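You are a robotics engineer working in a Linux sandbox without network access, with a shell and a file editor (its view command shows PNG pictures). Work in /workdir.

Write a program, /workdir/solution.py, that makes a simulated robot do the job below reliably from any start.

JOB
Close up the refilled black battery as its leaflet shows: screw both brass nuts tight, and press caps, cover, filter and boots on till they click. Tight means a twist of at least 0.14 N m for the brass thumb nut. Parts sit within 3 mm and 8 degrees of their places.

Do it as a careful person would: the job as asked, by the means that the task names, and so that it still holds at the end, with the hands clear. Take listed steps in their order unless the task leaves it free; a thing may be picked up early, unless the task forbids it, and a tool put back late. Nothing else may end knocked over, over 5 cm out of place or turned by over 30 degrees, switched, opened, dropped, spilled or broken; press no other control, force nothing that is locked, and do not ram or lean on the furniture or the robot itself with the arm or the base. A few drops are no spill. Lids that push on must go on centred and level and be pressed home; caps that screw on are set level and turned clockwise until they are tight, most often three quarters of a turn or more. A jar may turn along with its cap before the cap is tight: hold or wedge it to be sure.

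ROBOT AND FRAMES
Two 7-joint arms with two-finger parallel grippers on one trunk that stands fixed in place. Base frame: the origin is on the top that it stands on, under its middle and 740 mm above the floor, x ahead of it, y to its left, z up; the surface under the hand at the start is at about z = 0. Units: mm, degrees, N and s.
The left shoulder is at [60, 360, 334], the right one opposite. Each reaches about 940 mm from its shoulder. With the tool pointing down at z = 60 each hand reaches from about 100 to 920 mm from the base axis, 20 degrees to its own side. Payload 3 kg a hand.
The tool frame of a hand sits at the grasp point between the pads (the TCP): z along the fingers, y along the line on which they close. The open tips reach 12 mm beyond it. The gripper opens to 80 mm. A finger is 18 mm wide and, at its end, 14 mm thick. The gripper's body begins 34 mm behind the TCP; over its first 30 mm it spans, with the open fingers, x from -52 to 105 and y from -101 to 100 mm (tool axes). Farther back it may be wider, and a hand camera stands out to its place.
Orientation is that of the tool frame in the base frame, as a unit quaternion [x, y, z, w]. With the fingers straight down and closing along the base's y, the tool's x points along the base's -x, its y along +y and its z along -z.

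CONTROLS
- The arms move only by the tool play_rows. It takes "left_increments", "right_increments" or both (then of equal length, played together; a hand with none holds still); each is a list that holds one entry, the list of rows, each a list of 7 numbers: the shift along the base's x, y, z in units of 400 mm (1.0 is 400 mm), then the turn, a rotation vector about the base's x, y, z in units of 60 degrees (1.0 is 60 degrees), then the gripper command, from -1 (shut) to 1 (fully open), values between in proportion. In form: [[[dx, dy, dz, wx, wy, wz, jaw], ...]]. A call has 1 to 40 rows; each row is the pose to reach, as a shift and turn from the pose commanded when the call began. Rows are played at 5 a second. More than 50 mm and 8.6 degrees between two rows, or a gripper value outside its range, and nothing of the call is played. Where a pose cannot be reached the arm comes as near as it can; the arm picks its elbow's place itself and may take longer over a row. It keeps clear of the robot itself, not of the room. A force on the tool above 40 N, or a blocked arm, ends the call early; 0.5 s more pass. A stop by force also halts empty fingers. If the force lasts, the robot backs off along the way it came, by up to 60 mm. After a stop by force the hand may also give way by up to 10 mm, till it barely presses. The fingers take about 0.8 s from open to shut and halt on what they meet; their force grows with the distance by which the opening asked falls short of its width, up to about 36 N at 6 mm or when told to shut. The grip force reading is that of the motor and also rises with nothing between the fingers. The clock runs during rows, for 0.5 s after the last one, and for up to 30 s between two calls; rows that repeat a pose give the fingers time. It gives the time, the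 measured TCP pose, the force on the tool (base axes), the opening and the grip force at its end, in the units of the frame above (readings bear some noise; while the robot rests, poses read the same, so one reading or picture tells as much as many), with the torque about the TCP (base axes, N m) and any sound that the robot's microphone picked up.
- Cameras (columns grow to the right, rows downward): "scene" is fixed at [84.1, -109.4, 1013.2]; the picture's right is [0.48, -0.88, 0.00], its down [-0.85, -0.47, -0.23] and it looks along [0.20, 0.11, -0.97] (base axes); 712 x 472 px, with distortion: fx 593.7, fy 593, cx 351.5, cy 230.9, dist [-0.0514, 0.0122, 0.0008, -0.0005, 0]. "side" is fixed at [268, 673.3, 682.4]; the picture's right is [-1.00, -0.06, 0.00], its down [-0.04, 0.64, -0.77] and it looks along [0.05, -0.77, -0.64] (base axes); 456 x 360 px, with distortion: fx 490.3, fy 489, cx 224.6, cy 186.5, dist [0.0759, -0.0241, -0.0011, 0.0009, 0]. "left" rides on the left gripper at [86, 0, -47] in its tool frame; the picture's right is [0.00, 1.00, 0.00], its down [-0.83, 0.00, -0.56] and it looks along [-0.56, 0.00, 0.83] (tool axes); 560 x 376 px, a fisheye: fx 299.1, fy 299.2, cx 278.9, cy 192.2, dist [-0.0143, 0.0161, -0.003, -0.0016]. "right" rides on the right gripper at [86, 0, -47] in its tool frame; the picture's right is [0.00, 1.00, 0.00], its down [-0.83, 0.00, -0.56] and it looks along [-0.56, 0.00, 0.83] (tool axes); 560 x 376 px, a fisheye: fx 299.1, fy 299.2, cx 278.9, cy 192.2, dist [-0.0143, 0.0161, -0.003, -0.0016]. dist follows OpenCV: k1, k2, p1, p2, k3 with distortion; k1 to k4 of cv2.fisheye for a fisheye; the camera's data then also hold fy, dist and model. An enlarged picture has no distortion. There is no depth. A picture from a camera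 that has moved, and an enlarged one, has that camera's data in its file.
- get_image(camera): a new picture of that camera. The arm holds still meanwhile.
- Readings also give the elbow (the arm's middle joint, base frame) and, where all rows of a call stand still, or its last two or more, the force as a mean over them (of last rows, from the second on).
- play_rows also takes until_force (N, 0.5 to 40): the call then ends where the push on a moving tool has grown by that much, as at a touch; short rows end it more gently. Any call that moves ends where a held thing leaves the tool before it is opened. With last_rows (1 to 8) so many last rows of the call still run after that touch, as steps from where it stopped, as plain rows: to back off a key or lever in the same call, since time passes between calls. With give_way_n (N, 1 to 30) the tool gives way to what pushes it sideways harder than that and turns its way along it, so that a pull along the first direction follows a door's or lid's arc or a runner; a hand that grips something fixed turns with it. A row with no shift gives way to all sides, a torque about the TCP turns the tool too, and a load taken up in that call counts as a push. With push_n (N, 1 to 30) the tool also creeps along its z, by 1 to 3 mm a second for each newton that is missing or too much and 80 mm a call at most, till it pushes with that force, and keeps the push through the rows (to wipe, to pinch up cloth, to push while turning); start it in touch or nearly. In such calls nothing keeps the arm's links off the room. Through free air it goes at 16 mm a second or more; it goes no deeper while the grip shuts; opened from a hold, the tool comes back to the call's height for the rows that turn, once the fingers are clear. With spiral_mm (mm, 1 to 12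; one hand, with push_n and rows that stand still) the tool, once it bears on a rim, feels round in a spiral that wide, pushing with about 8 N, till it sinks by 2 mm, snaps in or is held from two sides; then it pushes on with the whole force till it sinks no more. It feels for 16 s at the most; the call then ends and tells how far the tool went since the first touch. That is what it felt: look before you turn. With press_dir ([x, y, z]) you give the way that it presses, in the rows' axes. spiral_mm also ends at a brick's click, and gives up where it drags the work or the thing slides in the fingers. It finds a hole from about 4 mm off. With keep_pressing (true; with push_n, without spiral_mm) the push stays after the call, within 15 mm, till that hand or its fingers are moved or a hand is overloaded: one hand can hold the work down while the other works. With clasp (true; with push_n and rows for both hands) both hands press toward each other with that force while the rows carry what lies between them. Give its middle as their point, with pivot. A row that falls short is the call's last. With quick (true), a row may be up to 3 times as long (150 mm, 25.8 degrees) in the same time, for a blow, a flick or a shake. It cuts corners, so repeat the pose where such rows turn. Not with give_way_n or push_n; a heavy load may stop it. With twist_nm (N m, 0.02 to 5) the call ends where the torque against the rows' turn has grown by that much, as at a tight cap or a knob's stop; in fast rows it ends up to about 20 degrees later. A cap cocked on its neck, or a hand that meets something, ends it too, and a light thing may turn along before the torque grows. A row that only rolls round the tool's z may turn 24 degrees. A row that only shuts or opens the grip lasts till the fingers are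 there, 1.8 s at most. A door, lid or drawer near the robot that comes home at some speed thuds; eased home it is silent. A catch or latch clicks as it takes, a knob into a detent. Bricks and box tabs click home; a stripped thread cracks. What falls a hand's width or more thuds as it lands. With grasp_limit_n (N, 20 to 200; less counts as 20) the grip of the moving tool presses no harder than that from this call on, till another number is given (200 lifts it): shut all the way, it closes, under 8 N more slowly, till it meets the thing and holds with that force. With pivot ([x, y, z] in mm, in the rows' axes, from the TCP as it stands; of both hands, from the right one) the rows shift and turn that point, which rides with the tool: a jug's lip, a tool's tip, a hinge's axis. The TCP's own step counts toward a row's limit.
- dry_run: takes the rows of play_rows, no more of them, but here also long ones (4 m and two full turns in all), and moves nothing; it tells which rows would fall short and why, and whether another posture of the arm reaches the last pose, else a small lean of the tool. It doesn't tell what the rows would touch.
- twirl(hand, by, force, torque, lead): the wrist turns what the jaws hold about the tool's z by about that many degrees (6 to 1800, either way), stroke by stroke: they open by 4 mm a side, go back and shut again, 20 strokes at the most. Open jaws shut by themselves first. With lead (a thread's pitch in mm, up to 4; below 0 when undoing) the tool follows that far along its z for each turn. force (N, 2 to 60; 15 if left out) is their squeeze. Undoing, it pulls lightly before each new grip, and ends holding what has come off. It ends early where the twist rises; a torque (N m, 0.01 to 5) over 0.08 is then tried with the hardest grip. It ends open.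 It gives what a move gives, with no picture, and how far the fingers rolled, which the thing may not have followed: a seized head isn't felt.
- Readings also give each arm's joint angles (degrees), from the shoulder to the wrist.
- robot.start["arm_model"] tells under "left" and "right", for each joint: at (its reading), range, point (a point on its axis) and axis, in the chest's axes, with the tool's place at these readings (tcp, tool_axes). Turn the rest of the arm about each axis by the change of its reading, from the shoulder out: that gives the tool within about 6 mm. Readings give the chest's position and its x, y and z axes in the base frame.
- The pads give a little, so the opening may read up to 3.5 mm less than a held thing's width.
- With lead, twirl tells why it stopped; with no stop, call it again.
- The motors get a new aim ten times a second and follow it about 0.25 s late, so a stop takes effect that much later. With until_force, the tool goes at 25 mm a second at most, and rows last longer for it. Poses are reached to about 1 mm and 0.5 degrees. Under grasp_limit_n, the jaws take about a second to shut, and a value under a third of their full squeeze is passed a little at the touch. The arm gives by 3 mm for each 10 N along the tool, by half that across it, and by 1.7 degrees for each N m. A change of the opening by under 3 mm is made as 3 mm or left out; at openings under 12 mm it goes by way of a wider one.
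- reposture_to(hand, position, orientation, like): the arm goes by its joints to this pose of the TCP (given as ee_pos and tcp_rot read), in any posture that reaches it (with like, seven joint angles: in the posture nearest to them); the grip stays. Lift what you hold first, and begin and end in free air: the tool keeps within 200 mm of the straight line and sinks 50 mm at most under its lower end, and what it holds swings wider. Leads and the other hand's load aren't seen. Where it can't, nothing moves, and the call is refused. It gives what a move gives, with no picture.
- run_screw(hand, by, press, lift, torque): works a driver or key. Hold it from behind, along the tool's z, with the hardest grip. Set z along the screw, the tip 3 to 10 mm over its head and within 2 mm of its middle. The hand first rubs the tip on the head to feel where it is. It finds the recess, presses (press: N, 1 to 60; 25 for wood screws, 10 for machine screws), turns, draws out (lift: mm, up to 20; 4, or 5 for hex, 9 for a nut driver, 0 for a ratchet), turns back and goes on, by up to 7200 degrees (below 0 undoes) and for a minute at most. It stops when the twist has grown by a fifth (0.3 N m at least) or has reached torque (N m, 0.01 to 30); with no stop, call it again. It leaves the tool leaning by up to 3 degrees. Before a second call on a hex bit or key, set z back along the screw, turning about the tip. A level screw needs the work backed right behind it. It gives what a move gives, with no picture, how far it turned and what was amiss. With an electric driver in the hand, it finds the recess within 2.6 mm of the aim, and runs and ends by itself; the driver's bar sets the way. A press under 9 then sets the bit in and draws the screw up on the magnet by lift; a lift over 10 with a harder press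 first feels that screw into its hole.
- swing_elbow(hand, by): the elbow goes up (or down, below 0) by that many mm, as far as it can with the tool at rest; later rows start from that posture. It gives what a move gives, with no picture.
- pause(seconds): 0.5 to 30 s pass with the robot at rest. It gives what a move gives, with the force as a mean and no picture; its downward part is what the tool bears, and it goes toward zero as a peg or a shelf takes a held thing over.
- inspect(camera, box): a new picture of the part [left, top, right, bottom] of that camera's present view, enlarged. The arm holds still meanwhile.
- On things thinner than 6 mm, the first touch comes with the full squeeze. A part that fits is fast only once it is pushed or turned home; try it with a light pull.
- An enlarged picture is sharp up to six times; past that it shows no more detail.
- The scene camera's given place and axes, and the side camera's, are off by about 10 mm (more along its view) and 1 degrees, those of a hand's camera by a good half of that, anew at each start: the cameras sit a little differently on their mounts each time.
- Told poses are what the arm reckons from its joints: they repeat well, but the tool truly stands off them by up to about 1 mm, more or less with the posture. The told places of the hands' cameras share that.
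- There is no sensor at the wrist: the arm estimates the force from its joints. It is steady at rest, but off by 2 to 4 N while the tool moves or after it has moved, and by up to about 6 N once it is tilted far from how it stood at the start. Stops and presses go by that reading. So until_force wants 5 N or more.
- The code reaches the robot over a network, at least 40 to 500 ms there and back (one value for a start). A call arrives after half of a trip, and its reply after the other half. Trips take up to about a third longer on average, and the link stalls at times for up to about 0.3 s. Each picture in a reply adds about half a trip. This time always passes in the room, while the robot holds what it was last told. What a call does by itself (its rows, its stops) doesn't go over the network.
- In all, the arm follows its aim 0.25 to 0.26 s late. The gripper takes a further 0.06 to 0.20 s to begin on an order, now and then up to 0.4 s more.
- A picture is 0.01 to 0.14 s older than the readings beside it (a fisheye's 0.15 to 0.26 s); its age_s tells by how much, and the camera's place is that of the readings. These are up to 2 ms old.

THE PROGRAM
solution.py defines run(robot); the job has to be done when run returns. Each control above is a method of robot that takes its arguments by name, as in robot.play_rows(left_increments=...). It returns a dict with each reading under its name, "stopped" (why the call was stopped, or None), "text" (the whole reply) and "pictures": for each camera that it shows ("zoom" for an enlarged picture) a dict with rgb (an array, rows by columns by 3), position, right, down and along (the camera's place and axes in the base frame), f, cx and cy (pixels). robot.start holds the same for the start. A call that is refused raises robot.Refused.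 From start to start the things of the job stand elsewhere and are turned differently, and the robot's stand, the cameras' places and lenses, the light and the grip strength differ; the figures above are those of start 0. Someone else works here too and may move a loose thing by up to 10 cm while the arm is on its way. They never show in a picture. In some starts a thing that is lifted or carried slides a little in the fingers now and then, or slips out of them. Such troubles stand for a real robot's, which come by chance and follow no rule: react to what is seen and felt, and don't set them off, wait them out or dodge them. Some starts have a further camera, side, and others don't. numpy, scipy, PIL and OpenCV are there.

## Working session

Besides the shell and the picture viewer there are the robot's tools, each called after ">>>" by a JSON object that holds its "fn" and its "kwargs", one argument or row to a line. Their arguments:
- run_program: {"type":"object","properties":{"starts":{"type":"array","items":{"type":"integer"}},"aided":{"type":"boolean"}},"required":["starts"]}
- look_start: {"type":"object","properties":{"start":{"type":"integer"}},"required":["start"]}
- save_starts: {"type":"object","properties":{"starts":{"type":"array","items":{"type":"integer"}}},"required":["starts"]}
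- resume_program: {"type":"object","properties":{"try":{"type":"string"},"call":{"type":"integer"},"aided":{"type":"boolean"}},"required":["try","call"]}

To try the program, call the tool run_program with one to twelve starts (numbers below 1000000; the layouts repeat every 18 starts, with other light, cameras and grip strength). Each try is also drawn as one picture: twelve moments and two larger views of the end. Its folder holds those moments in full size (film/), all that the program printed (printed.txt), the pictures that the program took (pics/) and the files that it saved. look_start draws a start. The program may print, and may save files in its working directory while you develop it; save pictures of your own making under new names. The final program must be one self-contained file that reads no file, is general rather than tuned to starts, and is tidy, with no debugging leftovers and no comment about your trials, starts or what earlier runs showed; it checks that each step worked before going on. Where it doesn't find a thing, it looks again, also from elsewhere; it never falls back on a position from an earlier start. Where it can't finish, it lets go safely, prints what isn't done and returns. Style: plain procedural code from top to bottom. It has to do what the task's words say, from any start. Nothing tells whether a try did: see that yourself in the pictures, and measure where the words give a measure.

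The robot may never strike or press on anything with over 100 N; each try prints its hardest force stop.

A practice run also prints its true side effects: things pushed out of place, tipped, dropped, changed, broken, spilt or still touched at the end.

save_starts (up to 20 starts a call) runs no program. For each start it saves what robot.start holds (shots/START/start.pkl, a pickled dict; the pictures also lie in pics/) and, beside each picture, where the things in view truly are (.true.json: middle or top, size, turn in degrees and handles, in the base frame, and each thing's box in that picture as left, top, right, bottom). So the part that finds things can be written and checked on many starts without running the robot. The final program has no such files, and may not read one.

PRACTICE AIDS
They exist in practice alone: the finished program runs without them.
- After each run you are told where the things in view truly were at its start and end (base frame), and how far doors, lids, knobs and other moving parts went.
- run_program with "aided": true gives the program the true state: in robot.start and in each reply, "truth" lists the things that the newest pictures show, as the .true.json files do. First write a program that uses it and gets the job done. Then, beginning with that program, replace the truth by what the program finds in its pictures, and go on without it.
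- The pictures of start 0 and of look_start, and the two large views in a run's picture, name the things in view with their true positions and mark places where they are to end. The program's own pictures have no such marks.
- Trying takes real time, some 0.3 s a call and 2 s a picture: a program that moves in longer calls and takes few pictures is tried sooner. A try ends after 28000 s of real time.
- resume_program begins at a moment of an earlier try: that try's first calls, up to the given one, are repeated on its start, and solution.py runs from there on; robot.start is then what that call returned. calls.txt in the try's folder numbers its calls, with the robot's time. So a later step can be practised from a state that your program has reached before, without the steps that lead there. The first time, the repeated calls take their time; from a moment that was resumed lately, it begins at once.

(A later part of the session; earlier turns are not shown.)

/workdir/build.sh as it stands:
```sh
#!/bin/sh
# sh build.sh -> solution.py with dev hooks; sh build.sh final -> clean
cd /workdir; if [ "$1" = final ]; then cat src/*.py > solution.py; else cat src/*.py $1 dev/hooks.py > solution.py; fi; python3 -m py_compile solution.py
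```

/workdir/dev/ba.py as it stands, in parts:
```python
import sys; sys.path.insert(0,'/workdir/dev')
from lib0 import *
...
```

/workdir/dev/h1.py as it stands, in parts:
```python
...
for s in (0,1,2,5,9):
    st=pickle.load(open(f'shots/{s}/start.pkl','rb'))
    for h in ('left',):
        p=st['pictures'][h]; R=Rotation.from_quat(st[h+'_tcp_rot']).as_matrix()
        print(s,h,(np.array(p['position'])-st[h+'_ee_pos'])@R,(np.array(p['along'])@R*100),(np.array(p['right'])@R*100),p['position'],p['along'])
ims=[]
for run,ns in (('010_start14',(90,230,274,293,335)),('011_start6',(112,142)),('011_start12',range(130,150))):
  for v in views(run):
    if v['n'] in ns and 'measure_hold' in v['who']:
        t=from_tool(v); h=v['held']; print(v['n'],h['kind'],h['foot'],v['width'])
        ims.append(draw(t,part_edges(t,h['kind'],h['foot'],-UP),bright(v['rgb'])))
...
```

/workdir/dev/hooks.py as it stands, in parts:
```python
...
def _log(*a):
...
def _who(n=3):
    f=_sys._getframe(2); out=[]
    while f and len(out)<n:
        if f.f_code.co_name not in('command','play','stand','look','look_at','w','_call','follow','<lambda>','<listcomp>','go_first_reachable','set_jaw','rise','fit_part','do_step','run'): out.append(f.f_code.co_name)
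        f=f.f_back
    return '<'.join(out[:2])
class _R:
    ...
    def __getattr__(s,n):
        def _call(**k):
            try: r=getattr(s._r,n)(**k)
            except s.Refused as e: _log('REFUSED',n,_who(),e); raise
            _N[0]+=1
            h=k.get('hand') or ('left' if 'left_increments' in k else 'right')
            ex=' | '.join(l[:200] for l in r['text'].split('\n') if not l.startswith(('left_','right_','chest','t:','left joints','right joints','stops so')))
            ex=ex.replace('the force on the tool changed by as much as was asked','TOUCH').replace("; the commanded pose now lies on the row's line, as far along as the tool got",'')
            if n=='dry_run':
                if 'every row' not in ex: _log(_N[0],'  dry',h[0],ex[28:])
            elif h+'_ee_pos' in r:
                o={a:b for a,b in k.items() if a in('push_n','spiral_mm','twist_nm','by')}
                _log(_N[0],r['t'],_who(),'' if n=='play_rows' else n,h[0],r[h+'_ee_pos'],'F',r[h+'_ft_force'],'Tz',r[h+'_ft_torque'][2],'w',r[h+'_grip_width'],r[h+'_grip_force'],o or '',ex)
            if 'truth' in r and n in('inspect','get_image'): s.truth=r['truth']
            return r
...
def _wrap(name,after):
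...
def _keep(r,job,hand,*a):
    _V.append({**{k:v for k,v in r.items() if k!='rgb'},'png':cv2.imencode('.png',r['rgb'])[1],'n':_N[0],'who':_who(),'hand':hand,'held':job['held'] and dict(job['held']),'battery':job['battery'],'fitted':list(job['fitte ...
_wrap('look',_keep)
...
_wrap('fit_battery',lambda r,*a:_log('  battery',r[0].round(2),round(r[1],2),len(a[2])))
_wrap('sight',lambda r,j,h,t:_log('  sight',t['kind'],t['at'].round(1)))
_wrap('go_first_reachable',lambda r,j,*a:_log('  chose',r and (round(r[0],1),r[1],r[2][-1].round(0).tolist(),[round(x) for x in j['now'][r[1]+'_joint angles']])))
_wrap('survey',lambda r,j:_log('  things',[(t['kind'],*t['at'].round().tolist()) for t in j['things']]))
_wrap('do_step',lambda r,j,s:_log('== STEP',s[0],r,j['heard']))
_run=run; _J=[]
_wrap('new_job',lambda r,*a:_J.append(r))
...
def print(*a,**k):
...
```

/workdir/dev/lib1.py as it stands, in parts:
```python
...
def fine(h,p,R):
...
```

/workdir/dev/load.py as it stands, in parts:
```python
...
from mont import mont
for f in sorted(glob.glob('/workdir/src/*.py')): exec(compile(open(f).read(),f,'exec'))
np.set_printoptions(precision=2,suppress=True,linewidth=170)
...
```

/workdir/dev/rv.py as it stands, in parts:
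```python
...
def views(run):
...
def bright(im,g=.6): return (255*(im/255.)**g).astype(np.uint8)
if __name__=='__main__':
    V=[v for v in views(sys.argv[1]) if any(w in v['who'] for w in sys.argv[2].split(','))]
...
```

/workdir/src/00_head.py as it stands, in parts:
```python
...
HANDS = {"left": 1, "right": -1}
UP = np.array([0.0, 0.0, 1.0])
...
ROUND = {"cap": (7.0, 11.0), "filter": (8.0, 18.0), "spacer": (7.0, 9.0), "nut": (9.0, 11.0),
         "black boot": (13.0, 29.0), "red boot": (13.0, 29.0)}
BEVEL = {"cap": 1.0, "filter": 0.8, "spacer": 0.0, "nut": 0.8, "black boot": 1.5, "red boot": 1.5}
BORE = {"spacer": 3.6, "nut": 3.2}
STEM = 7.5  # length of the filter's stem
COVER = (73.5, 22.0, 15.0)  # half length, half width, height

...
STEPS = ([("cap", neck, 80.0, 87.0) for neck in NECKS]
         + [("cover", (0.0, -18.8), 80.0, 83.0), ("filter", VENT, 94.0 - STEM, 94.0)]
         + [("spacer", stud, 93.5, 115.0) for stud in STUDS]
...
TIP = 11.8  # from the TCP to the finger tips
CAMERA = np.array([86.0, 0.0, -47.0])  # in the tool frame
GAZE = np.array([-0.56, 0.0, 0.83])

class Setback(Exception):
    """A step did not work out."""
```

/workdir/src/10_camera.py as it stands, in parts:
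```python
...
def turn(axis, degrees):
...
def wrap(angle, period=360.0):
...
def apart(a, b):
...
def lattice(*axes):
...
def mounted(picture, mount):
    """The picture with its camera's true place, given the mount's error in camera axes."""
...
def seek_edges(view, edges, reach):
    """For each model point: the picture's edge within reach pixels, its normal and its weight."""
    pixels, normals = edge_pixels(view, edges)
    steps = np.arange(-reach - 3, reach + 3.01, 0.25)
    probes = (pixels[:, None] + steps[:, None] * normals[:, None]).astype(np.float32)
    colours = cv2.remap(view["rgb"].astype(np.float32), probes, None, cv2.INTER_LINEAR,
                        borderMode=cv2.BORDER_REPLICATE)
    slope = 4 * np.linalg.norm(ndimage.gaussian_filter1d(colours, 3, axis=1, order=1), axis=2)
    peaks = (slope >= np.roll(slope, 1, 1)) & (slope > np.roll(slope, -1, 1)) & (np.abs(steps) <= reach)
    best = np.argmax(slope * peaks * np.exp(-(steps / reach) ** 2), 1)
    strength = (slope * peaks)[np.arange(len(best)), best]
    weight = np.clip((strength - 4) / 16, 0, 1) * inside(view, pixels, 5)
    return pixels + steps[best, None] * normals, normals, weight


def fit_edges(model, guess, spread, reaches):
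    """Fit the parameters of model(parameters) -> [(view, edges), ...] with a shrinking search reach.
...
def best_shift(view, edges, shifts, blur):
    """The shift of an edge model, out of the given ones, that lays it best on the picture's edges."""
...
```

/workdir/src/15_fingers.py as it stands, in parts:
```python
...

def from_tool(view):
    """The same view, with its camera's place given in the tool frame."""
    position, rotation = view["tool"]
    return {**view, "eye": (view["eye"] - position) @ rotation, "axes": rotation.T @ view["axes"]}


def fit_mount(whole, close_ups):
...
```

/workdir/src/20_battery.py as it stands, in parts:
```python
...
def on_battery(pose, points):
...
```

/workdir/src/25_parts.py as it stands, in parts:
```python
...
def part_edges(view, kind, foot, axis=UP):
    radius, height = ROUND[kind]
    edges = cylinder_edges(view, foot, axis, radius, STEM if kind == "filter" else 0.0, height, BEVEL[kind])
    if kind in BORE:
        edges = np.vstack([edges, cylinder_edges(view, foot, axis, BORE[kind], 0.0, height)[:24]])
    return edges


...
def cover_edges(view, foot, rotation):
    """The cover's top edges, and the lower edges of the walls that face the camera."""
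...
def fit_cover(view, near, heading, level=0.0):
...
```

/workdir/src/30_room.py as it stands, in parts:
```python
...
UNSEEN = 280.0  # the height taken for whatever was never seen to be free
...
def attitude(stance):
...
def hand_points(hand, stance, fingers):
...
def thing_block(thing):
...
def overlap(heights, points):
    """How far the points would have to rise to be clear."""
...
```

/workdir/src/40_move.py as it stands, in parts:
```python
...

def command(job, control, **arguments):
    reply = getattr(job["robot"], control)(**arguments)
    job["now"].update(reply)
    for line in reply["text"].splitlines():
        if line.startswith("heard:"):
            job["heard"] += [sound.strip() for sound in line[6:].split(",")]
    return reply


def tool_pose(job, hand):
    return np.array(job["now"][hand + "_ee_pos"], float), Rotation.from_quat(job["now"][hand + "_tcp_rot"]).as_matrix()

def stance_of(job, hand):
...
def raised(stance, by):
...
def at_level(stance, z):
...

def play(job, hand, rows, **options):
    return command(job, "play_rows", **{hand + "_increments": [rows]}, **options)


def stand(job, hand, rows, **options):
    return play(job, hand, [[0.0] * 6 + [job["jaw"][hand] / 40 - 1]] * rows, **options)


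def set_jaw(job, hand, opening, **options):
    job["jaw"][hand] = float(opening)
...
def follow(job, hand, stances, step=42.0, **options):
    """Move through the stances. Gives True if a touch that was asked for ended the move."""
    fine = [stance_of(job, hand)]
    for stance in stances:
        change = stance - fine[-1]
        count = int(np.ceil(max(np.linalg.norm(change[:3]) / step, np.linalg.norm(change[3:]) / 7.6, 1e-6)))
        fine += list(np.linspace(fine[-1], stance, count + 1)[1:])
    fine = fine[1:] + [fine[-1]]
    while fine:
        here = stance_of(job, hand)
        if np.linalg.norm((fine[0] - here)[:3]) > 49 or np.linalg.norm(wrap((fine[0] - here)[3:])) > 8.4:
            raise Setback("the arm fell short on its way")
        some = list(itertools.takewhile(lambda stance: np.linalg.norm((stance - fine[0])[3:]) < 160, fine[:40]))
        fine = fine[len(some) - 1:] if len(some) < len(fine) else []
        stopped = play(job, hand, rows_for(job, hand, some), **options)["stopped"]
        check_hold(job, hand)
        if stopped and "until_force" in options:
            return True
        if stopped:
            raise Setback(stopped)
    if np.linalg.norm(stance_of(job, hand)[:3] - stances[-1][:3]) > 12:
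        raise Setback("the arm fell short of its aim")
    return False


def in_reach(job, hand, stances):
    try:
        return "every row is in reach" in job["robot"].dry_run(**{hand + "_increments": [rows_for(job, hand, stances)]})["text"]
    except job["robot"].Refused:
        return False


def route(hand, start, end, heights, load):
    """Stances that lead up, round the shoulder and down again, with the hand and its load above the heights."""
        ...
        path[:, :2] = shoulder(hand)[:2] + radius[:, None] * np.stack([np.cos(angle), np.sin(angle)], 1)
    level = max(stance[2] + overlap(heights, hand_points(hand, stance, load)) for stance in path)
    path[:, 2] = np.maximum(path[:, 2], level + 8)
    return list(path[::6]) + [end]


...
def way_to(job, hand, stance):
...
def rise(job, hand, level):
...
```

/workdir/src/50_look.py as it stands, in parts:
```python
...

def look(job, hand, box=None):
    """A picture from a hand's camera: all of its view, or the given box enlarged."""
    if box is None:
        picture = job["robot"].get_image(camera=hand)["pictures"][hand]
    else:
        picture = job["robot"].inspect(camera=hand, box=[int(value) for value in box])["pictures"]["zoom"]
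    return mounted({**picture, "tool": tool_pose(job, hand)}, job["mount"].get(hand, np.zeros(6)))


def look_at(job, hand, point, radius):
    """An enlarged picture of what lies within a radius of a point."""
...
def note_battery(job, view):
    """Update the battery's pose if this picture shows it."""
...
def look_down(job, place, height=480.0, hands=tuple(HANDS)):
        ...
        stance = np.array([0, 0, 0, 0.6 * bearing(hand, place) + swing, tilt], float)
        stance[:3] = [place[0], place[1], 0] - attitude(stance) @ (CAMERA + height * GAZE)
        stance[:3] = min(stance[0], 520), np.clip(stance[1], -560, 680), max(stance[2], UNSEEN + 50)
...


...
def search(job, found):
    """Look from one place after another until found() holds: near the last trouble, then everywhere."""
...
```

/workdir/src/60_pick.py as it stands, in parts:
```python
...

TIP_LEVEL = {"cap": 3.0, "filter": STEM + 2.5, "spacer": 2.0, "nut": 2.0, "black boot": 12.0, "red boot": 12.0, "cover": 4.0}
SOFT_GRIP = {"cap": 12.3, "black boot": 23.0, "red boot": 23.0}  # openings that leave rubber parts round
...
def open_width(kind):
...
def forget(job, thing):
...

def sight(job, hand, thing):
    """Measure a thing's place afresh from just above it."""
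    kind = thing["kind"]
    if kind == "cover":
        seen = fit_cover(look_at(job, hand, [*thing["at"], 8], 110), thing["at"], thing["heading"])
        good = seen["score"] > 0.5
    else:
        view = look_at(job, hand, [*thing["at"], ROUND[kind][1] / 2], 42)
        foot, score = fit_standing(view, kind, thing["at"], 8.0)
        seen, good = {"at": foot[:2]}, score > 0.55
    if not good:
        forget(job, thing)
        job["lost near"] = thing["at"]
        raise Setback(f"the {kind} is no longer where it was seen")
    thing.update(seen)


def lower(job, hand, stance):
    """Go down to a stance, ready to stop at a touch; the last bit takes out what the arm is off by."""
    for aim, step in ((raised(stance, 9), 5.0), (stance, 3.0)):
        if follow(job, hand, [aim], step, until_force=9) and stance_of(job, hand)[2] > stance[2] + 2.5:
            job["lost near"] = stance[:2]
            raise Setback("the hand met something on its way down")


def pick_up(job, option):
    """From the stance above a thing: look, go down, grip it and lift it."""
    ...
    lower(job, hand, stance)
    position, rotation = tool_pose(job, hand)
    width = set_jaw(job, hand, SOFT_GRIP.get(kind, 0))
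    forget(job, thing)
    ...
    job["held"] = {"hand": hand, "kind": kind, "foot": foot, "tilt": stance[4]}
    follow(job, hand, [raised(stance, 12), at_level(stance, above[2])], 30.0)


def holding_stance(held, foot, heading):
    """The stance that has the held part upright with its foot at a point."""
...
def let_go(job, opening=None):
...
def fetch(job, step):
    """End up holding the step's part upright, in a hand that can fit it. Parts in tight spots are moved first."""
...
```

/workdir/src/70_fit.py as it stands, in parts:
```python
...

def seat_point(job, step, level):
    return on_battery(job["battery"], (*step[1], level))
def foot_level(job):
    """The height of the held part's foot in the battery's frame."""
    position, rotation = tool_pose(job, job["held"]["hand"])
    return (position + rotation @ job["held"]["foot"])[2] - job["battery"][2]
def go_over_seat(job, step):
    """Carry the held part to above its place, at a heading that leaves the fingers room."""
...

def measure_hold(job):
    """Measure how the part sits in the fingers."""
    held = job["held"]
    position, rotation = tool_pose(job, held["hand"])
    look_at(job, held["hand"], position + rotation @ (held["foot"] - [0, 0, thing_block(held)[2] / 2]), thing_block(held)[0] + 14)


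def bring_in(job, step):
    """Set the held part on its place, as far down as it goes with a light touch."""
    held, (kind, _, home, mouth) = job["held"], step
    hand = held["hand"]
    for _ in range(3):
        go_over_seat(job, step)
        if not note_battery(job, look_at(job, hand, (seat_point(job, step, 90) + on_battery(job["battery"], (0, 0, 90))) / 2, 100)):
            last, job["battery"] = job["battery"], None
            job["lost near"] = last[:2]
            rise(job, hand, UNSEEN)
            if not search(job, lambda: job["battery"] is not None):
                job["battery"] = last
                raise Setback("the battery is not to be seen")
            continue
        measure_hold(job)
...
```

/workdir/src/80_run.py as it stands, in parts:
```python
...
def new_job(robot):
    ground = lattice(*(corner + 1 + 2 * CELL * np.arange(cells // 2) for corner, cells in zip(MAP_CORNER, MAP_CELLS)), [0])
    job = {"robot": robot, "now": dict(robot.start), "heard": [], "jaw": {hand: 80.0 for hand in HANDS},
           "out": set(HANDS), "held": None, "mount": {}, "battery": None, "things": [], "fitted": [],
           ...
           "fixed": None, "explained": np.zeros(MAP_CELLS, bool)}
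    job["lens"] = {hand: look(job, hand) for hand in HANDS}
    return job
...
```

View /workdir/pics/m.png

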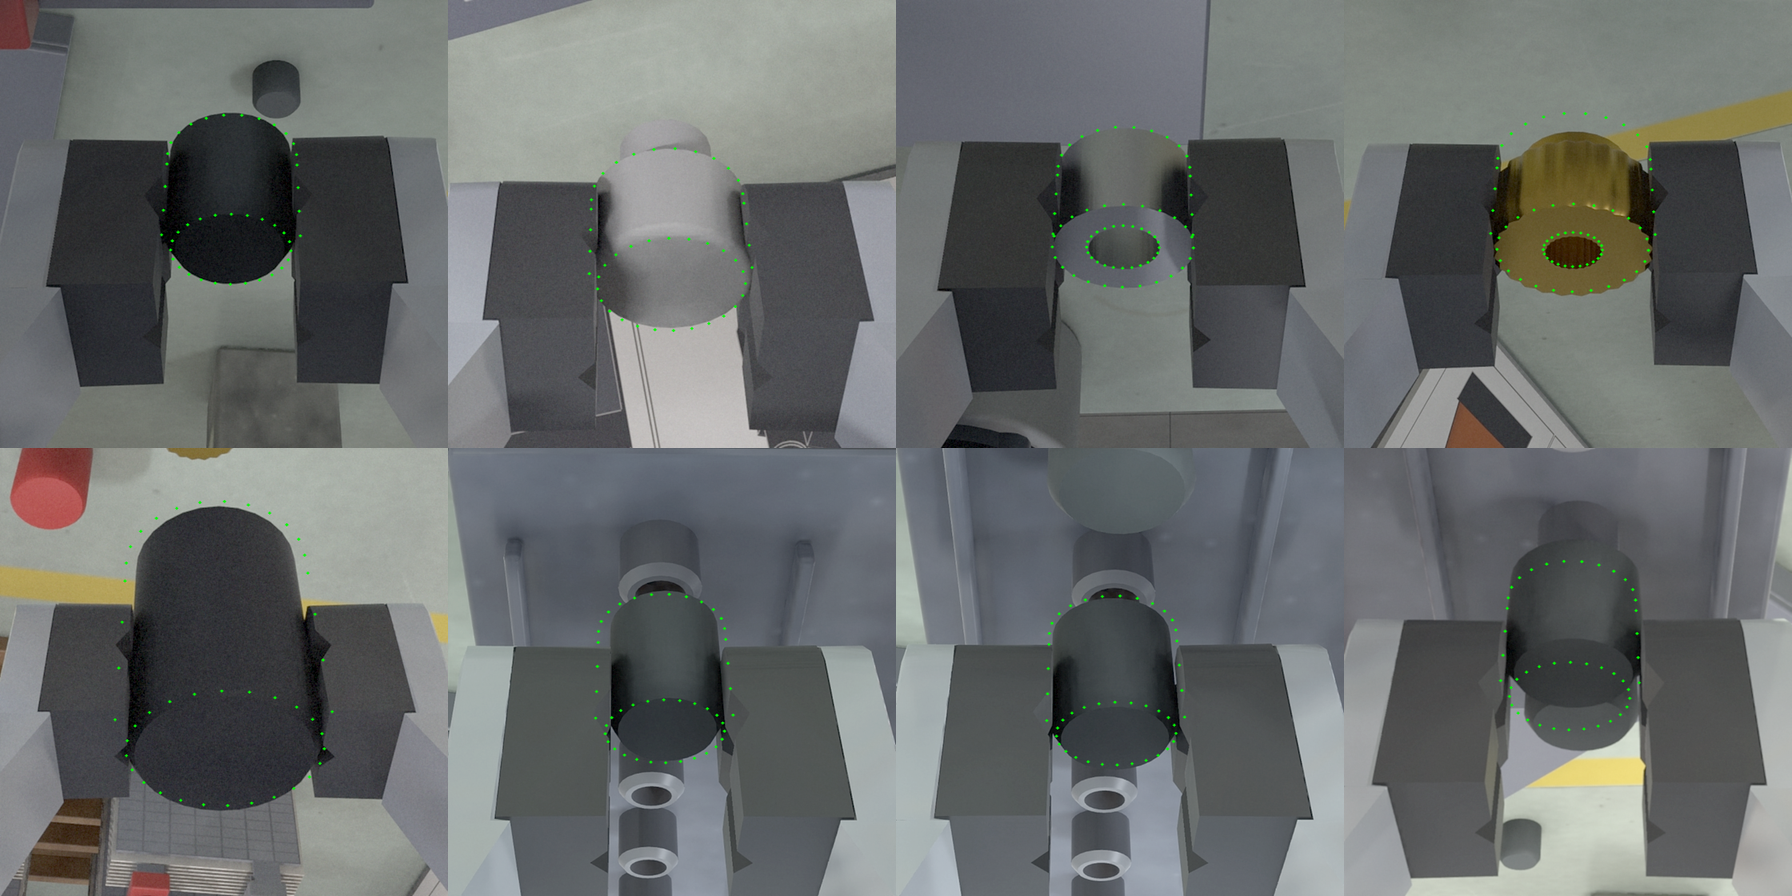

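```bash
cd /workdir && cat > dev/ed.py <<'E'
import re,glob
def _find(name):
    for p in sorted(glob.glob('/workdir/src/*.py')):
        s=open(p).read(); m=re.search(r'^def %s\(.*?(?=^\S|\Z)'%name,s,re.S|re.M)
        if m:
            m=re.compile(r'def %s\(.*?\n(?=\n*[^\s)]|\n*\Z)'%name,re.S).match(s,m.start()); return p,s,m
    raise KeyError(name)
def setdef(name,text):
    p,s,m=_find(name); end=m.end()
    if not text.strip():
        open(p,'w').write(s[:m.start()].rstrip('\n')+'\n'+s[end:] if s[end:].strip()=='' else s[:m.start()]+s[end:].lstrip('\n')); return
    open(p,'w').write(s[:m.start()]+text.strip('\n')+'\n'+s[end:])
def rep(a,b):
    hits=[p for p in sorted(glob.glob('/workdir/src/*.py')) for _ in range(open(p).read().count(a))]
    assert len(hits)==1,(len(hits),a)
    s=open(hits[0]).read(); open(hits[0],'w').write(s.replace(a,b))
if __name__=='__main__':
    import sys
    for n in sys.argv[1:]: print(_find(n)[2].group(0))
E
cat > /tmp/e.py <<'E'
import sys; sys.path.insert(0,'/workdir/dev')
from ed import *
rep('''BEVEL = {"cap": 1.0, "filter": 0.8, "spacer": 0.0, "nut": 0.8, "black boot": 1.5, "red boot": 1.5}
BORE = {"spacer": 3.6, "nut": 3.2}
STEM = 7.5  # length of the filter's stem
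''','''BEVEL = {"cap": 1.0, "filter": 0.8, "spacer": 0.0, "nut": 0.4, "black boot": 1.5, "red boot": 1.5}
BORE = {"spacer": 3.8, "nut": 3.1}
STEM = {"filter": (5.0, 8.0), "nut": (6.0, 3.0)}  # radius and height of a narrower foot
''')
rep("94.0 - STEM, 94.0","86.0, 94.0")
rep('STEM if kind == "filter" else 0.0','STEM.get(kind, (0, 0))[1]')
rep('''TIP_LEVEL = {"cap": 3.0, "filter": STEM + 2.5, "spacer": 2.0, "nut": 2.0, "black boot": 12.0, "red boot": 12.0, "cover": 4.0}''',
'''# How far above a part's foot the finger tips take it.
TIP_LEVEL = {"cap": 5.5, "filter": 11.0, "spacer": 2.0, "nut": 2.0, "black boot": 12.0, "red boot": 12.0, "cover": 4.0}''')
rep('''    colours = cv2.remap(view["rgb"].astype(np.float32), probes, None, cv2.INTER_LINEAR,
                        borderMode=cv2.BORDER_REPLICATE)
''','''    image, along = view["rgb"].astype(np.float32), (normals[:, None, ::-1] * [1, -1]).astype(np.float32)
    colours = np.mean([cv2.remap(image, probes + aside * along, None, cv2.INTER_LINEAR, borderMode=cv2.BORDER_REPLICATE)
                       for aside in (-1.5, -0.5, 0.5, 1.5)], 0)
''')
rep('''    strength = (slope * peaks)[np.arange(len(best)), best]
''','''    strength = (slope * peaks * np.clip(130 / (colours.mean(2) + 20), 1, 2.5))[np.arange(len(best)), best]
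''')
setdef('fit_standing','''
def fit_along(view, edges, directions, spans):
    """Move an edge model along two directions, within the spans, onto the picture's edges: the shift and its score."""
    pixel = np.linalg.norm(view["eye"] - edges[:, :3].mean(0)) / view["f"]
    step = max(max(spans) / 12, pixel)
    blur = max(1.0, 0.6 * step / pixel)
    shift = best_shift(view, edges, lattice(*(np.arange(-span, span + 0.01, step) for span in spans)) @ directions, blur)[0]
    last = np.clip(0.8 / pixel, 2.4, 6.0)
    rest, score = fit_edges(lambda v: [(view, edges + [*(shift + v @ directions), 0, 0, 0])], [0, 0], 5.0, (last + 1.5 * blur, last))
    return shift + rest @ directions, score


def fit_standing(view, kind, near, search):
    """The foot of a part of this kind that stands upright near a place, and how well it fits."""
    foot = np.array([near[0], near[1], 0.0])
    shift, score = fit_along(view, part_edges(view, kind, foot), np.eye(3)[:2], (search, search))
    return foot + shift, score
''')
setdef('command','''
def command(job, control, **arguments):
    reply = getattr(job["robot"], control)(**arguments)
    job["now"].update(reply)
    for line in reply["text"].splitlines():
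        if line.startswith("heard:"):
            job["clicks"] += line.count("snap") + line.count("click") - line.count("pop")
    if "hand" in arguments:
        job["aim"][arguments["hand"]] = tool_pose(job, arguments["hand"])[0]
    return reply
''')
rep('''    position, rotation = tool_pose(job, hand)
    rows, before''','''    position, rotation = job["aim"][hand], tool_pose(job, hand)[1]
    rows, before''')
setdef('play','''
def play(job, hand, rows, **options):
    """Play rows, and keep track of the commanded position, from which the next rows count."""
    reply = command(job, "play_rows", **{hand + "_increments": [rows]}, **options)
    aim = job["aim"][hand] + 400 * np.array(rows[-1][:3])
    off = tool_pose(job, hand)[0] - aim
    job["aim"][hand] = aim + np.where(np.abs(off) < 1.2, 0.2 * any(rows[-1][:3]) * off, off)
    return reply
''')
rep('''    fine = [stance_of(job, hand)]
''','''    fine = [np.r_[job["aim"][hand], stance_of(job, hand)[3:]]]
''')
rep("fine = fine[1:] + [fine[-1]]","fine = fine[1:] + 2 * [fine[-1]]")
rep('''job["robot"].dry_run(**{''','''command(job, "dry_run", **{''')
setdef('look','''
def look(job, hand, box=None):
    """A picture from a hand's camera: all of its view, or the given box enlarged."""
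    if box is None:
        picture = command(job, "get_image", camera=hand)["pictures"][hand]
    else:
        picture = command(job, "inspect", camera=hand, box=[int(value) for value in box])["pictures"]["zoom"]
    return mounted(picture, job["mount"].get(hand, np.zeros(6)))
''')
setdef('from_tool','''
def from_tool(view):
    """The same view, with its camera's place given in the tool frame."""
    rotation = np.stack([-np.array(view["down"]), view["right"], view["along"]], 1) @ turn("y", CAMERA_LEAN)
    return {**view, "eye": (view["eye"] - view["position"]) @ rotation + CAMERA, "axes": rotation.T @ view["axes"]}
''')
rep('''CAMERA = np.array([86.0, 0.0, -47.0])  # in the tool frame
GAZE = np.array([-0.56, 0.0, 0.83])''','''CAMERA = np.array([85.7, 0.0, -46.9])  # in the tool frame
CAMERA_LEAN = 34.15  # of its view toward the fingers''')
rep("(CAMERA + height * GAZE)",'(CAMERA + turn("y", -CAMERA_LEAN) @ (0, 0, height))')
setdef('sight','''
def sight(job, hand, thing):
    """A thing's place, measured afresh from close by."""
    kind = thing["kind"]
    if kind == "cover":
        seen = fit_cover(look_at(job, hand, [*thing["at"], 8], 110), thing["at"], thing["heading"])
    else:
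        foot, score = fit_standing(look_at(job, hand, [*thing["at"], ROUND[kind][1] / 2], 42), kind, thing["at"], 8.0)
        seen = {"at": foot[:2], "score": score}
    if seen["score"] < 0.5:
        forget(job, thing)
        job["lost near"] = thing["at"]
        raise Setback(f"the {kind} is no longer where it was seen")
    return seen
''')
rep("    sight(job, hand, thing)\n","    thing.update(sight(job, hand, thing))\n")
rep('''    lower(job, hand, stance)
    position''','''    lower(job, hand, stance)
    if kind != "cover" and apart(sight(job, hand, thing)["at"], thing["at"]) > 4:
        job["lost near"] = thing["at"]
        raise Setback(f"the {kind} has moved")
    position''')
rep('''    follow(job, hand, [raised(stance, 12), at_level(stance, above[2])], 30.0)''','''    follow(job, hand, [raised(stance, 12), at_level(stance, above[2])], 30.0)
    measure_hold(job)''')
rep('''def pick_up(job, option):''','''def measure_hold(job):
    """See that the part is still in the fingers, and how far it has slid in them."""
    held = job["held"]
    hand, kind = held["hand"], held["kind"]
    length, width, height = thing_block(held)
    position, rotation = tool_pose(job, hand)
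    upright = attitude([0, 0, 0, 0, held["tilt"]]).T
    view = from_tool(look_at(job, hand, position + rotation @ held["foot"] + height / 2 * UP, length + 17))
    if kind == "cover":
        edges = cover_edges(view, held["foot"], upright)
    else:
        edges = part_edges(view, kind, held["foot"], upright[:, 2])
        if kind in SOFT_GRIP:
            edges[:, [1, 4]] *= min(1, (job["now"][hand + "_grip_width"] + 0.3) / (2 * length))
    shift, score = fit_along(view, edges, upright.T[1:], (1.0, 7.0))
    if score > 0.4:
        held["foot"] = held["foot"] + shift * [1, 0, 1]
    return shift, score


def pick_up(job, option):''')
rep('''    level = max(stance[2] + overlap(heights, hand_points(hand, stance, load)) for stance in path)
''','''    level = max(stance[2] + overlap(heights, hand_points(hand, stance, load)) for stance in path)
    level = max(level, 140 * (apart(start, end) > 20))
''')
rep('"heard": [], ','"clicks": 0, ')
rep('''    job["lens"] =''','''    job["aim"] = {hand: tool_pose(job, hand)[0] for hand in HANDS}
    job["lens"] =''')
s=open('/workdir/src/70_fit.py').read()
s=s[:s.index('def measure_hold')]+'''def sight_battery(job, hand, step):
    """Measure the battery's pose from close by. Gives False if it had to be sought from afar."""
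    if step[0] == "cover":
        aside = turn("z", job["battery"][3]) @ (0, -45, 15)
        follow(job, hand, way_to(job, hand, stance_of(job, hand) + [*aside, 0, 0]))
    if note_battery(job, look_at(job, hand, on_battery(job["battery"], (step[1][0] / 2, step[1][1] / 2, 90)), 100)):
        return True
    last, job["battery"] = job["battery"], None
    job["lost near"] = last[:2]
    rise(job, hand, UNSEEN)
    if not search(job, lambda: job["battery"] is not None):
        job["battery"] = last
        raise Setback("the battery is not to be seen")
    return False


def bring_in(job, step, nudge):
    """Lower the held part onto its place, with the aim nudged along the tool's x and y. Gives True if it went on."""
    held, (kind, _, home, mouth) = job["held"], step
    hand = held["hand"]
    go_over_seat(job, step)
    before = job["battery"]
    if not sight_battery(job, hand, step) or apart(before, job["battery"]) > 10:
        return False
    heading = stance_of(job, hand)[3]
    if kind == "cover":
        heading += wrap(job["battery"][3] - heading, 180)

    def aim(level):
        return [holding_stance(held, seat_point(job, step, level) + turn("z", heading) @ (*nudge, 0), heading)]

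    clear = 100 if kind == "cover" else mouth + 3
    follow(job, hand, aim(foot_level(job)))
    follow(job, hand, aim(clear + 14), 5.0, until_force=9)
    measure_hold(job)
    follow(job, hand, aim(clear + 9) + aim(clear), 3.0, until_force=9)
    follow(job, hand, aim(max(mouth - 5, home)), 1.2, until_force=13)
    if foot_level(job) < mouth - 2 or (kind == "cover" and foot_level(job) < mouth + 1):
        follow(job, hand, aim(home), 2.0, until_force=12 if kind == "filter" else 7)
        if foot_level(job) < home + SHORT_OF_HOME[kind]:
            return True
    follow(job, hand, aim(clear + 14), 6.0)
    return False


def press(job, hand):
    """From a touch, push down slowly with about 30 N."""
    here = stance_of(job, hand)
    follow(job, hand, [np.r_[job["aim"][hand][:2], here[2] - 16, here[3:]]], 0.8, until_force=29)


def press_on_top(job, hand, step, along=0.0):
    """Press on a part that sits on its place, with the tips of the shut fingers."""
    top = seat_point(job, step, step[2] + thing_block({"kind": step[0]})[2] + TIP)
    stance = np.r_[top + turn("z", job["battery"][3]) @ (along, 0, 0), stance_of(job, hand)[3], 0]
    rise(job, hand, stance[2] + 25)
    set_jaw(job, hand, 0)
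    follow(job, hand, [raised(stance, 25), raised(stance, 6)], 5.0, until_force=9)
    follow(job, hand, [stance], 1.5, until_force=7)
    press(job, hand)
    rise(job, hand, stance[2] + 25)


def screw_tight(job, step):
    """Turn the nut down till the twist rises to its mark."""
    hand, job["held"] = job["held"]["hand"], None
    for _ in range(6):
        reply = command(job, "twirl", hand=hand, by=900, force=20, torque=NUT_TWIST, lead=1.0)
        if reply["fingers rolled"] < 800:
            break
    command(job, "twirl", hand=hand, by=90, force=20, torque=NUT_TWIST, lead=1.0)
    job["jaw"][hand] = open_width("nut")


def seen_above_home(job, hand, step):
    """How far above its home the part is seen to sit; infinite if it is not on its place."""
    kind, _, home, _ = step
    length, _, height = thing_block({"kind": kind})
    foot, axes = seat_point(job, step, home), tool_pose(job, hand)[1]
    rise(job, hand, home + height + 45)
    view = look_at(job, hand, foot + height / 2 * UP, length + 25)
    edges = cover_edges(view, foot, turn("z", job["battery"][3])) if kind == "cover" else part_edges(view, kind, foot)
    shift, score = fit_along(view, edges, np.array([axes[:, 1], UP]), (2.0, 9.0))
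    return shift[2] if score > 0.4 else np.inf


def fit_part(job, step):
    kind = step[0]
    fetch(job, step)
    hand = job["held"]["hand"]
    if not any(bring_in(job, step, nudge) for nudge in NUDGES):
        raise Setback(f"the {kind} does not go onto its place")
    wanted = job["clicks"] + CLICKS.get(kind, 0)
    if kind == "nut":
        screw_tight(job, step)
    else:
        if kind in CLICKS:
            set_jaw(job, hand, 0)
            press(job, hand)
        let_go(job, 47.5 if kind == "cover" else None)
    for along in (-45, 45, 0, -60, 60) if kind == "cover" else (0, 0):
        if job["clicks"] < wanted:
            press_on_top(job, hand, step, along)
    seen_above_home(job, hand, step)
    if job["clicks"] < wanted:
        print("NO CLICK", kind)
    job["fitted"].append(step)
'''
s=s.replace('''def seat_point''','''CLICKS = {"cap": 1, "cover": 2, "filter": 1, "black boot": 1, "red boot": 1}
SHORT_OF_HOME = {"cap": 3.5, "cover": 4.0, "filter": 6.5, "spacer": 6.0, "nut": 9.5, "black boot": 4.5, "red boot": 4.5}
NUDGES = ((0, 0), (0, 0), (1.3, 0), (-1.3, 0), (0, 1.1), (0, -1.1), (2.6, 0), (-2.6, 0))
NUT_TWIST = 0.25


def seat_point''',1)
open('/workdir/src/70_fit.py','w').write(s)
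p='/workdir/dev/hooks.py'; s=open(p).read()
s=s.replace("j['heard']","j['clicks']").replace("t['at'].round(1)))","r['at'].round(1),round(r['score'],2)))")
s=s.replace("_run=run;","""_wrap('fit_along',lambda r,*a:_who().split('<')[0] in('measure_hold','seen_above_home') and _log('  ',_who(),r[0].round(1),round(r[1],2)))
_run=run;""").replace("'n':_N[0],","'n':_N[0],'tool':tool_pose(job,hand),").replace(",'do_step','run')",",'do_step','run','<module>','<genexpr>','_run_code')")
s=s.replace("            elif h+'_ee_pos' in r:","            elif h+'_ee_pos' not in r:\n                if 'heard' in ex: _log(_N[0],n,ex)\n            else:")
open(p,'w').write(s)
E
python3 /tmp/e.py && cat > dev/h2.py <<'E'
from rv import *
A=[]
for s in range(18):
    st=pickle.load(open(f'shots/{s}/start.pkl','rb'))
    for h in HANDS:
        p=st['pictures'][h]; R=Rotation.from_quat(st[h+'_tcp_rot']).as_matrix(); a=np.array(p['along'])@R
        A.append([*((np.array(p['position'])-st[h+'_ee_pos'])@R),np.degrees(np.arctan2(-a[0],a[2]))])
print(np.mean(A,0),np.std(A,0),repr(p['along'].tolist()))
A=[]
for v in views('010_start14'):
    p,R=v['tool']; a=np.array(v['along'])@R; A.append([*((np.array(v['position'])-p)@R),np.degrees(np.arctan2(-a[0],a[2]))])
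print(np.mean(A,0),np.std(A,0))
E
python3 dev/h2.py
```

```text
[ 86.06   0.1  -46.84  34.21] [0.84 0.23 0.5  0.07] [0.5628, 0.0003, -0.8266]
[ 85.84   0.08 -46.93  34.27] [0.39 0.25 0.2  0.06]
```

```bash
cd /workdir && sed -i 's/\[85.7, 0.0, -46.9\]/[85.9, 0.0, -46.9]/; s/34.15/34.25/' src/00_head.py && sh build.sh
```

```text
(no output)
```

>>> {"fn": "run_program", "kwargs": {
  "starts": [12,14,9,5],
  "aided": true
}}

```text
start 12: the program ran to its end; ended at 349 s after 207 calls; force stops 1, the hardest at 74 N; side effects: none; picture: runs/012_start12/film.png
truly, at the start (base frame, mm): refilled battery middle [296.0, -20.0, 58.0], turned -92.0 degrees; terminal spacer middle [218.0, 36.0, 5.0], turned -63.0 degrees; terminal spacer middle [244.0, -139.0, 5.0], turned -81.0 degrees; rubber valve cap middle [371.0, 47.0, 6.0], turned 111.0 degrees; rubber valve cap middle [464.0, -15.0, 6.0], turned 165.0 degrees; rubber valve cap middle [214.0, -55.0, 6.0], turned -36.0 degrees; rubber valve cap middle [445.0, 79.0, 6.0], turned -21.0 degrees; rubber valve cap middle [311.0, 268.0, 6.0], turned -144.0 degrees; rubber valve cap middle [213.0, 261.0, 6.0], turned -29.0 degrees; long valve cover middle [294.0, 168.0, 7.0], turned -135.0 degrees; white vent filter middle [446.0, -203.0, 9.0], turned 153.0 degrees; brass thumb nut middle [372.0, -10.0, 6.0], turned -65.0 degrees; brass thumb nut middle [426.0, -22.0, 6.0], turned 35.0 degrees; red terminal boot middle [412.0, 162.0, 15.0], turned 41.0 degrees; black terminal boot middle [182.0, 139.0, 15.0], turned 38.0 degrees; leaflet middle [600.0, -103.0, 133.0], turned -94.0 degrees
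truly, at the end (base frame, mm): refilled battery middle [295.0, -21.0, 58.0], turned -91.0 degrees; terminal spacer middle [218.0, 36.0, 5.0], turned -63.0 degrees; terminal spacer middle [244.0, -139.0, 5.0], turned -81.0 degrees; rubber valve cap middle [371.0, 47.0, 6.0], turned 111.0 degrees; rubber valve cap middle [276.0, -32.0, 86.0], turned -116.0 degrees; rubber valve cap middle [214.0, -55.0, 6.0], turned -36.0 degrees; rubber valve cap middle [277.0, 15.0, 86.0], turned 76.0 degrees; rubber valve cap middle [276.0, -9.0, 86.0], turned -135.0 degrees; rubber valve cap middle [277.0, 38.0, 86.0], turned 39.0 degrees; long valve cover middle [294.0, 168.0, 7.0], turned -135.0 degrees; white vent filter middle [446.0, -203.0, 9.0], turned 153.0 degrees; brass thumb nut middle [372.0, -10.0, 6.0], turned -65.0 degrees; brass thumb nut middle [426.0, -22.0, 6.0], turned 35.0 degrees; red terminal boot middle [412.0, 162.0, 15.0], turned 41.0 degrees; black terminal boot middle [182.0, 139.0, 15.0], turned 38.0 degrees; lantern handle middle [278.0, 510.0, 147.0], turned -78.0 degrees
cap: the cap is no longer where it was seen
cap: the cap is no longer where it was seen
cap: the cap is no longer where it was seen
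cap: the cap is no longer where it was seen
Not done: cap, cap, cover, filter, spacer, spacer, nut, nut, black boot, red boot

start 14: the program ran to its end; ended at 1268 s after 445 calls; force stops 2, the hardest at 102 N; side effects: none; picture: runs/012_start14/film.png
truly, at the start (base frame, mm): refilled battery middle [298.0, -20.0, 58.0], turned -90.0 degrees; terminal spacer middle [219.0, 86.0, 5.0], turned 131.0 degrees; terminal spacer middle [399.0, -194.0, 5.0], turned -58.0 degrees; rubber valve cap middle [269.0, 164.0, 6.0], turned 148.0 degrees; rubber valve cap middle [236.0, 239.0, 6.0], turned -2.0 degrees; rubber valve cap middle [408.0, 25.0, 6.0], turned 53.0 degrees; rubber valve cap middle [218.0, 131.0, 6.0], turned -122.0 degrees; rubber valve cap middle [249.0, -143.0, 6.0], turned -48.0 degrees; rubber valve cap middle [435.0, 171.0, 6.0], turned 19.0 degrees; long valve cover middle [365.0, 205.0, 7.0], turned 77.0 degrees; white vent filter middle [168.0, -90.0, 9.0], turned 133.0 degrees; brass thumb nut middle [385.0, 99.0, 6.0], turned -145.0 degrees; brass thumb nut middle [189.0, -175.0, 6.0], turned 137.0 degrees; red terminal boot middle [295.0, -180.0, 15.0], turned 78.0 degrees; black terminal boot middle [418.0, -137.0, 15.0], turned -4.0 degrees; leaflet middle [602.0, -21.0, 133.0], turned -89.0 degrees
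truly, at the end (base frame, mm): refilled battery middle [298.0, -21.0, 58.0], turned -90.0 degrees; terminal spacer middle [328.0, -82.0, 98.0], turned 131.0 degrees; terminal spacer middle [328.0, 41.0, 98.0], turned -60.0 degrees; rubber valve cap middle [279.0, -9.0, 86.0], turned 103.0 degrees; rubber valve cap middle [279.0, 14.0, 86.0], turned -19.0 degrees; rubber valve cap middle [279.0, -56.0, 86.0], turned -23.0 degrees; rubber valve cap middle [279.0, -33.0, 86.0], turned -107.0 degrees; rubber valve cap middle [279.0, -80.0, 86.0], turned 12.0 degrees; rubber valve cap middle [279.0, 38.0, 86.0], turned -18.0 degrees; long valve cover middle [279.0, -21.0, 87.0], turned 90.0 degrees; white vent filter middle [329.0, -21.0, 95.0], turned 131.0 degrees; brass thumb nut middle [328.0, 40.0, 108.0], turned 158.0 degrees; brass thumb nut middle [328.0, -82.0, 108.0], turned 169.0 degrees; red terminal boot middle [328.0, 40.0, 105.0], turned 98.0 degrees; black terminal boot middle [328.0, -82.0, 105.0], turned 77.0 degrees; lantern handle middle [278.0, 510.0, 147.0], turned -78.0 degrees
NO CLICK cover
The battery is closed up.

start 9: the program ran to its end; ended at 1449 s after 696 calls; force stops 2, the hardest at 45 N; side effects: none; picture: runs/012_start9/film.png
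truly, at the start (base frame, mm): refilled battery middle [269.0, -34.0, 58.0], turned 5.0 degrees; terminal spacer middle [204.0, 49.0, 5.0], turned -171.0 degrees; terminal spacer middle [132.0, -101.0, 5.0], turned 10.0 degrees; rubber valve cap middle [203.0, 264.0, 6.0], turned 127.0 degrees; rubber valve cap middle [264.0, 326.0, 6.0], turned 94.0 degrees; rubber valve cap middle [261.0, 208.0, 6.0], turned 41.0 degrees; rubber valve cap middle [385.0, 139.0, 6.0], turned -31.0 degrees; rubber valve cap middle [72.0, 130.0, 6.0], turned -116.0 degrees; rubber valve cap middle [393.0, 69.0, 6.0], turned 40.0 degrees; long valve cover middle [421.0, 251.0, 7.0], turned -77.0 degrees; white vent filter middle [439.0, -20.0, 9.0], turned -23.0 degrees; brass thumb nut middle [268.0, 77.0, 6.0], turned -2.0 degrees; brass thumb nut middle [181.0, 206.0, 6.0], turned 0.0 degrees; red terminal boot middle [309.0, 186.0, 15.0], turned 67.0 degrees; black terminal boot middle [128.0, 4.0, 15.0], turned 85.0 degrees; steel knurled nut middle [287.0, 568.0, 138.0], turned -78.0 degrees
truly, at the end (base frame, mm): refilled battery middle [268.0, -32.0, 58.0], turned 6.0 degrees; terminal spacer middle [326.0, 4.0, 98.0], turned -72.0 degrees; terminal spacer middle [203.0, -9.0, 98.0], turned -163.0 degrees; rubber valve cap middle [281.0, -50.0, 86.0], turned -172.0 degrees; rubber valve cap middle [305.0, -48.0, 86.0], turned 176.0 degrees; rubber valve cap middle [258.0, -52.0, 86.0], turned 56.0 degrees; rubber valve cap middle [211.0, -57.0, 86.0], turned -126.0 degrees; rubber valve cap middle [328.0, -46.0, 86.0], turned -31.0 degrees; rubber valve cap middle [234.0, -55.0, 86.0], turned -42.0 degrees; long valve cover middle [270.0, -51.0, 87.0], turned -174.0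 degrees; white vent filter middle [265.0, -1.0, 95.0], turned -15.0 degrees; brass thumb nut middle [204.0, -8.0, 108.0], turned -31.0 degrees; brass thumb nut middle [326.0, 3.0, 108.0], turned -99.0 degrees; red terminal boot middle [204.0, -8.0, 105.0], turned 102.0 degrees; black terminal boot middle [326.0, 3.0, 105.0], turned 141.0 degrees; steel knurled nut middle [287.0, 568.0, 138.0], turned -78.0 degrees
NO CLICK cover
The battery is closed up.

start 5: the program ran to its end; ended at 1412 s after 517 calls; force stops 2, the hardest at 49 N; side effects: none; picture: runs/012_start5/film.png
truly, at the start (base frame, mm): refilled battery middle [344.0, -103.0, 58.0], turned -1.0 degrees; terminal spacer middle [321.0, -319.0, 5.0], turned 10.0 degrees; terminal spacer middle [236.0, -38.0, 5.0], turned -133.0 degrees; rubber valve cap middle [289.0, 164.0, 6.0], turned -91.0 degrees; rubber valve cap middle [100.0, -98.0, 6.0], turned 177.0 degrees; rubber valve cap middle [311.0, 115.0, 6.0], turned -110.0 degrees; rubber valve cap middle [280.0, -217.0, 6.0], turned -90.0 degrees; rubber valve cap middle [114.0, -9.0, 6.0], turned 120.0 degrees; rubber valve cap middle [121.0, -56.0, 6.0], turned -161.0 degrees; long valve cover middle [401.0, 71.0, 7.0], turned -107.0 degrees; white vent filter middle [295.0, -254.0, 9.0], turned -36.0 degrees; brass thumb nut middle [245.0, -312.0, 6.0], turned 5.0 degrees; brass thumb nut middle [420.0, -312.0, 6.0], turned -57.0 degrees; red terminal boot middle [53.0, -148.0, 15.0], turned -148.0 degrees; black terminal boot middle [373.0, -207.0, 15.0], turned 43.0 degrees; leaflet middle [612.0, -217.0, 133.0], turned -86.0 degrees
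truly, at the end (base frame, mm): refilled battery middle [340.0, -93.0, 58.0], turned 3.0 degrees; terminal spacer middle [278.0, -67.0, 98.0], turned -85.0 degrees; terminal spacer middle [399.0, -60.0, 98.0], turned -43.0 degrees; rubber valve cap middle [399.0, -109.0, 86.0], turned 33.0 degrees; rubber valve cap middle [282.0, -116.0, 86.0], turned 153.0 degrees; rubber valve cap middle [376.0, -111.0, 86.0], turned -16.0 degrees; rubber valve cap middle [329.0, -113.0, 86.0], turned 93.0 degrees; rubber valve cap middle [305.0, -114.0, 86.0], turned -165.0 degrees; long valve cover middle [341.0, -112.0, 87.0], turned -177.0 degrees; white vent filter middle [338.0, -62.0, 95.0], turned -33.0 degrees; brass thumb nut middle [399.0, -60.0, 108.0], turned 45.0 degrees; brass thumb nut middle [277.0, -67.0, 108.0], turned -103.0 degrees; red terminal boot middle [277.0, -67.0, 105.0], turned 117.0 degrees; black terminal boot middle [399.0, -60.0, 105.0], turned -54.0 degrees
cap: the hand met something on its way down
NO CLICK cover
The battery is closed up.
```

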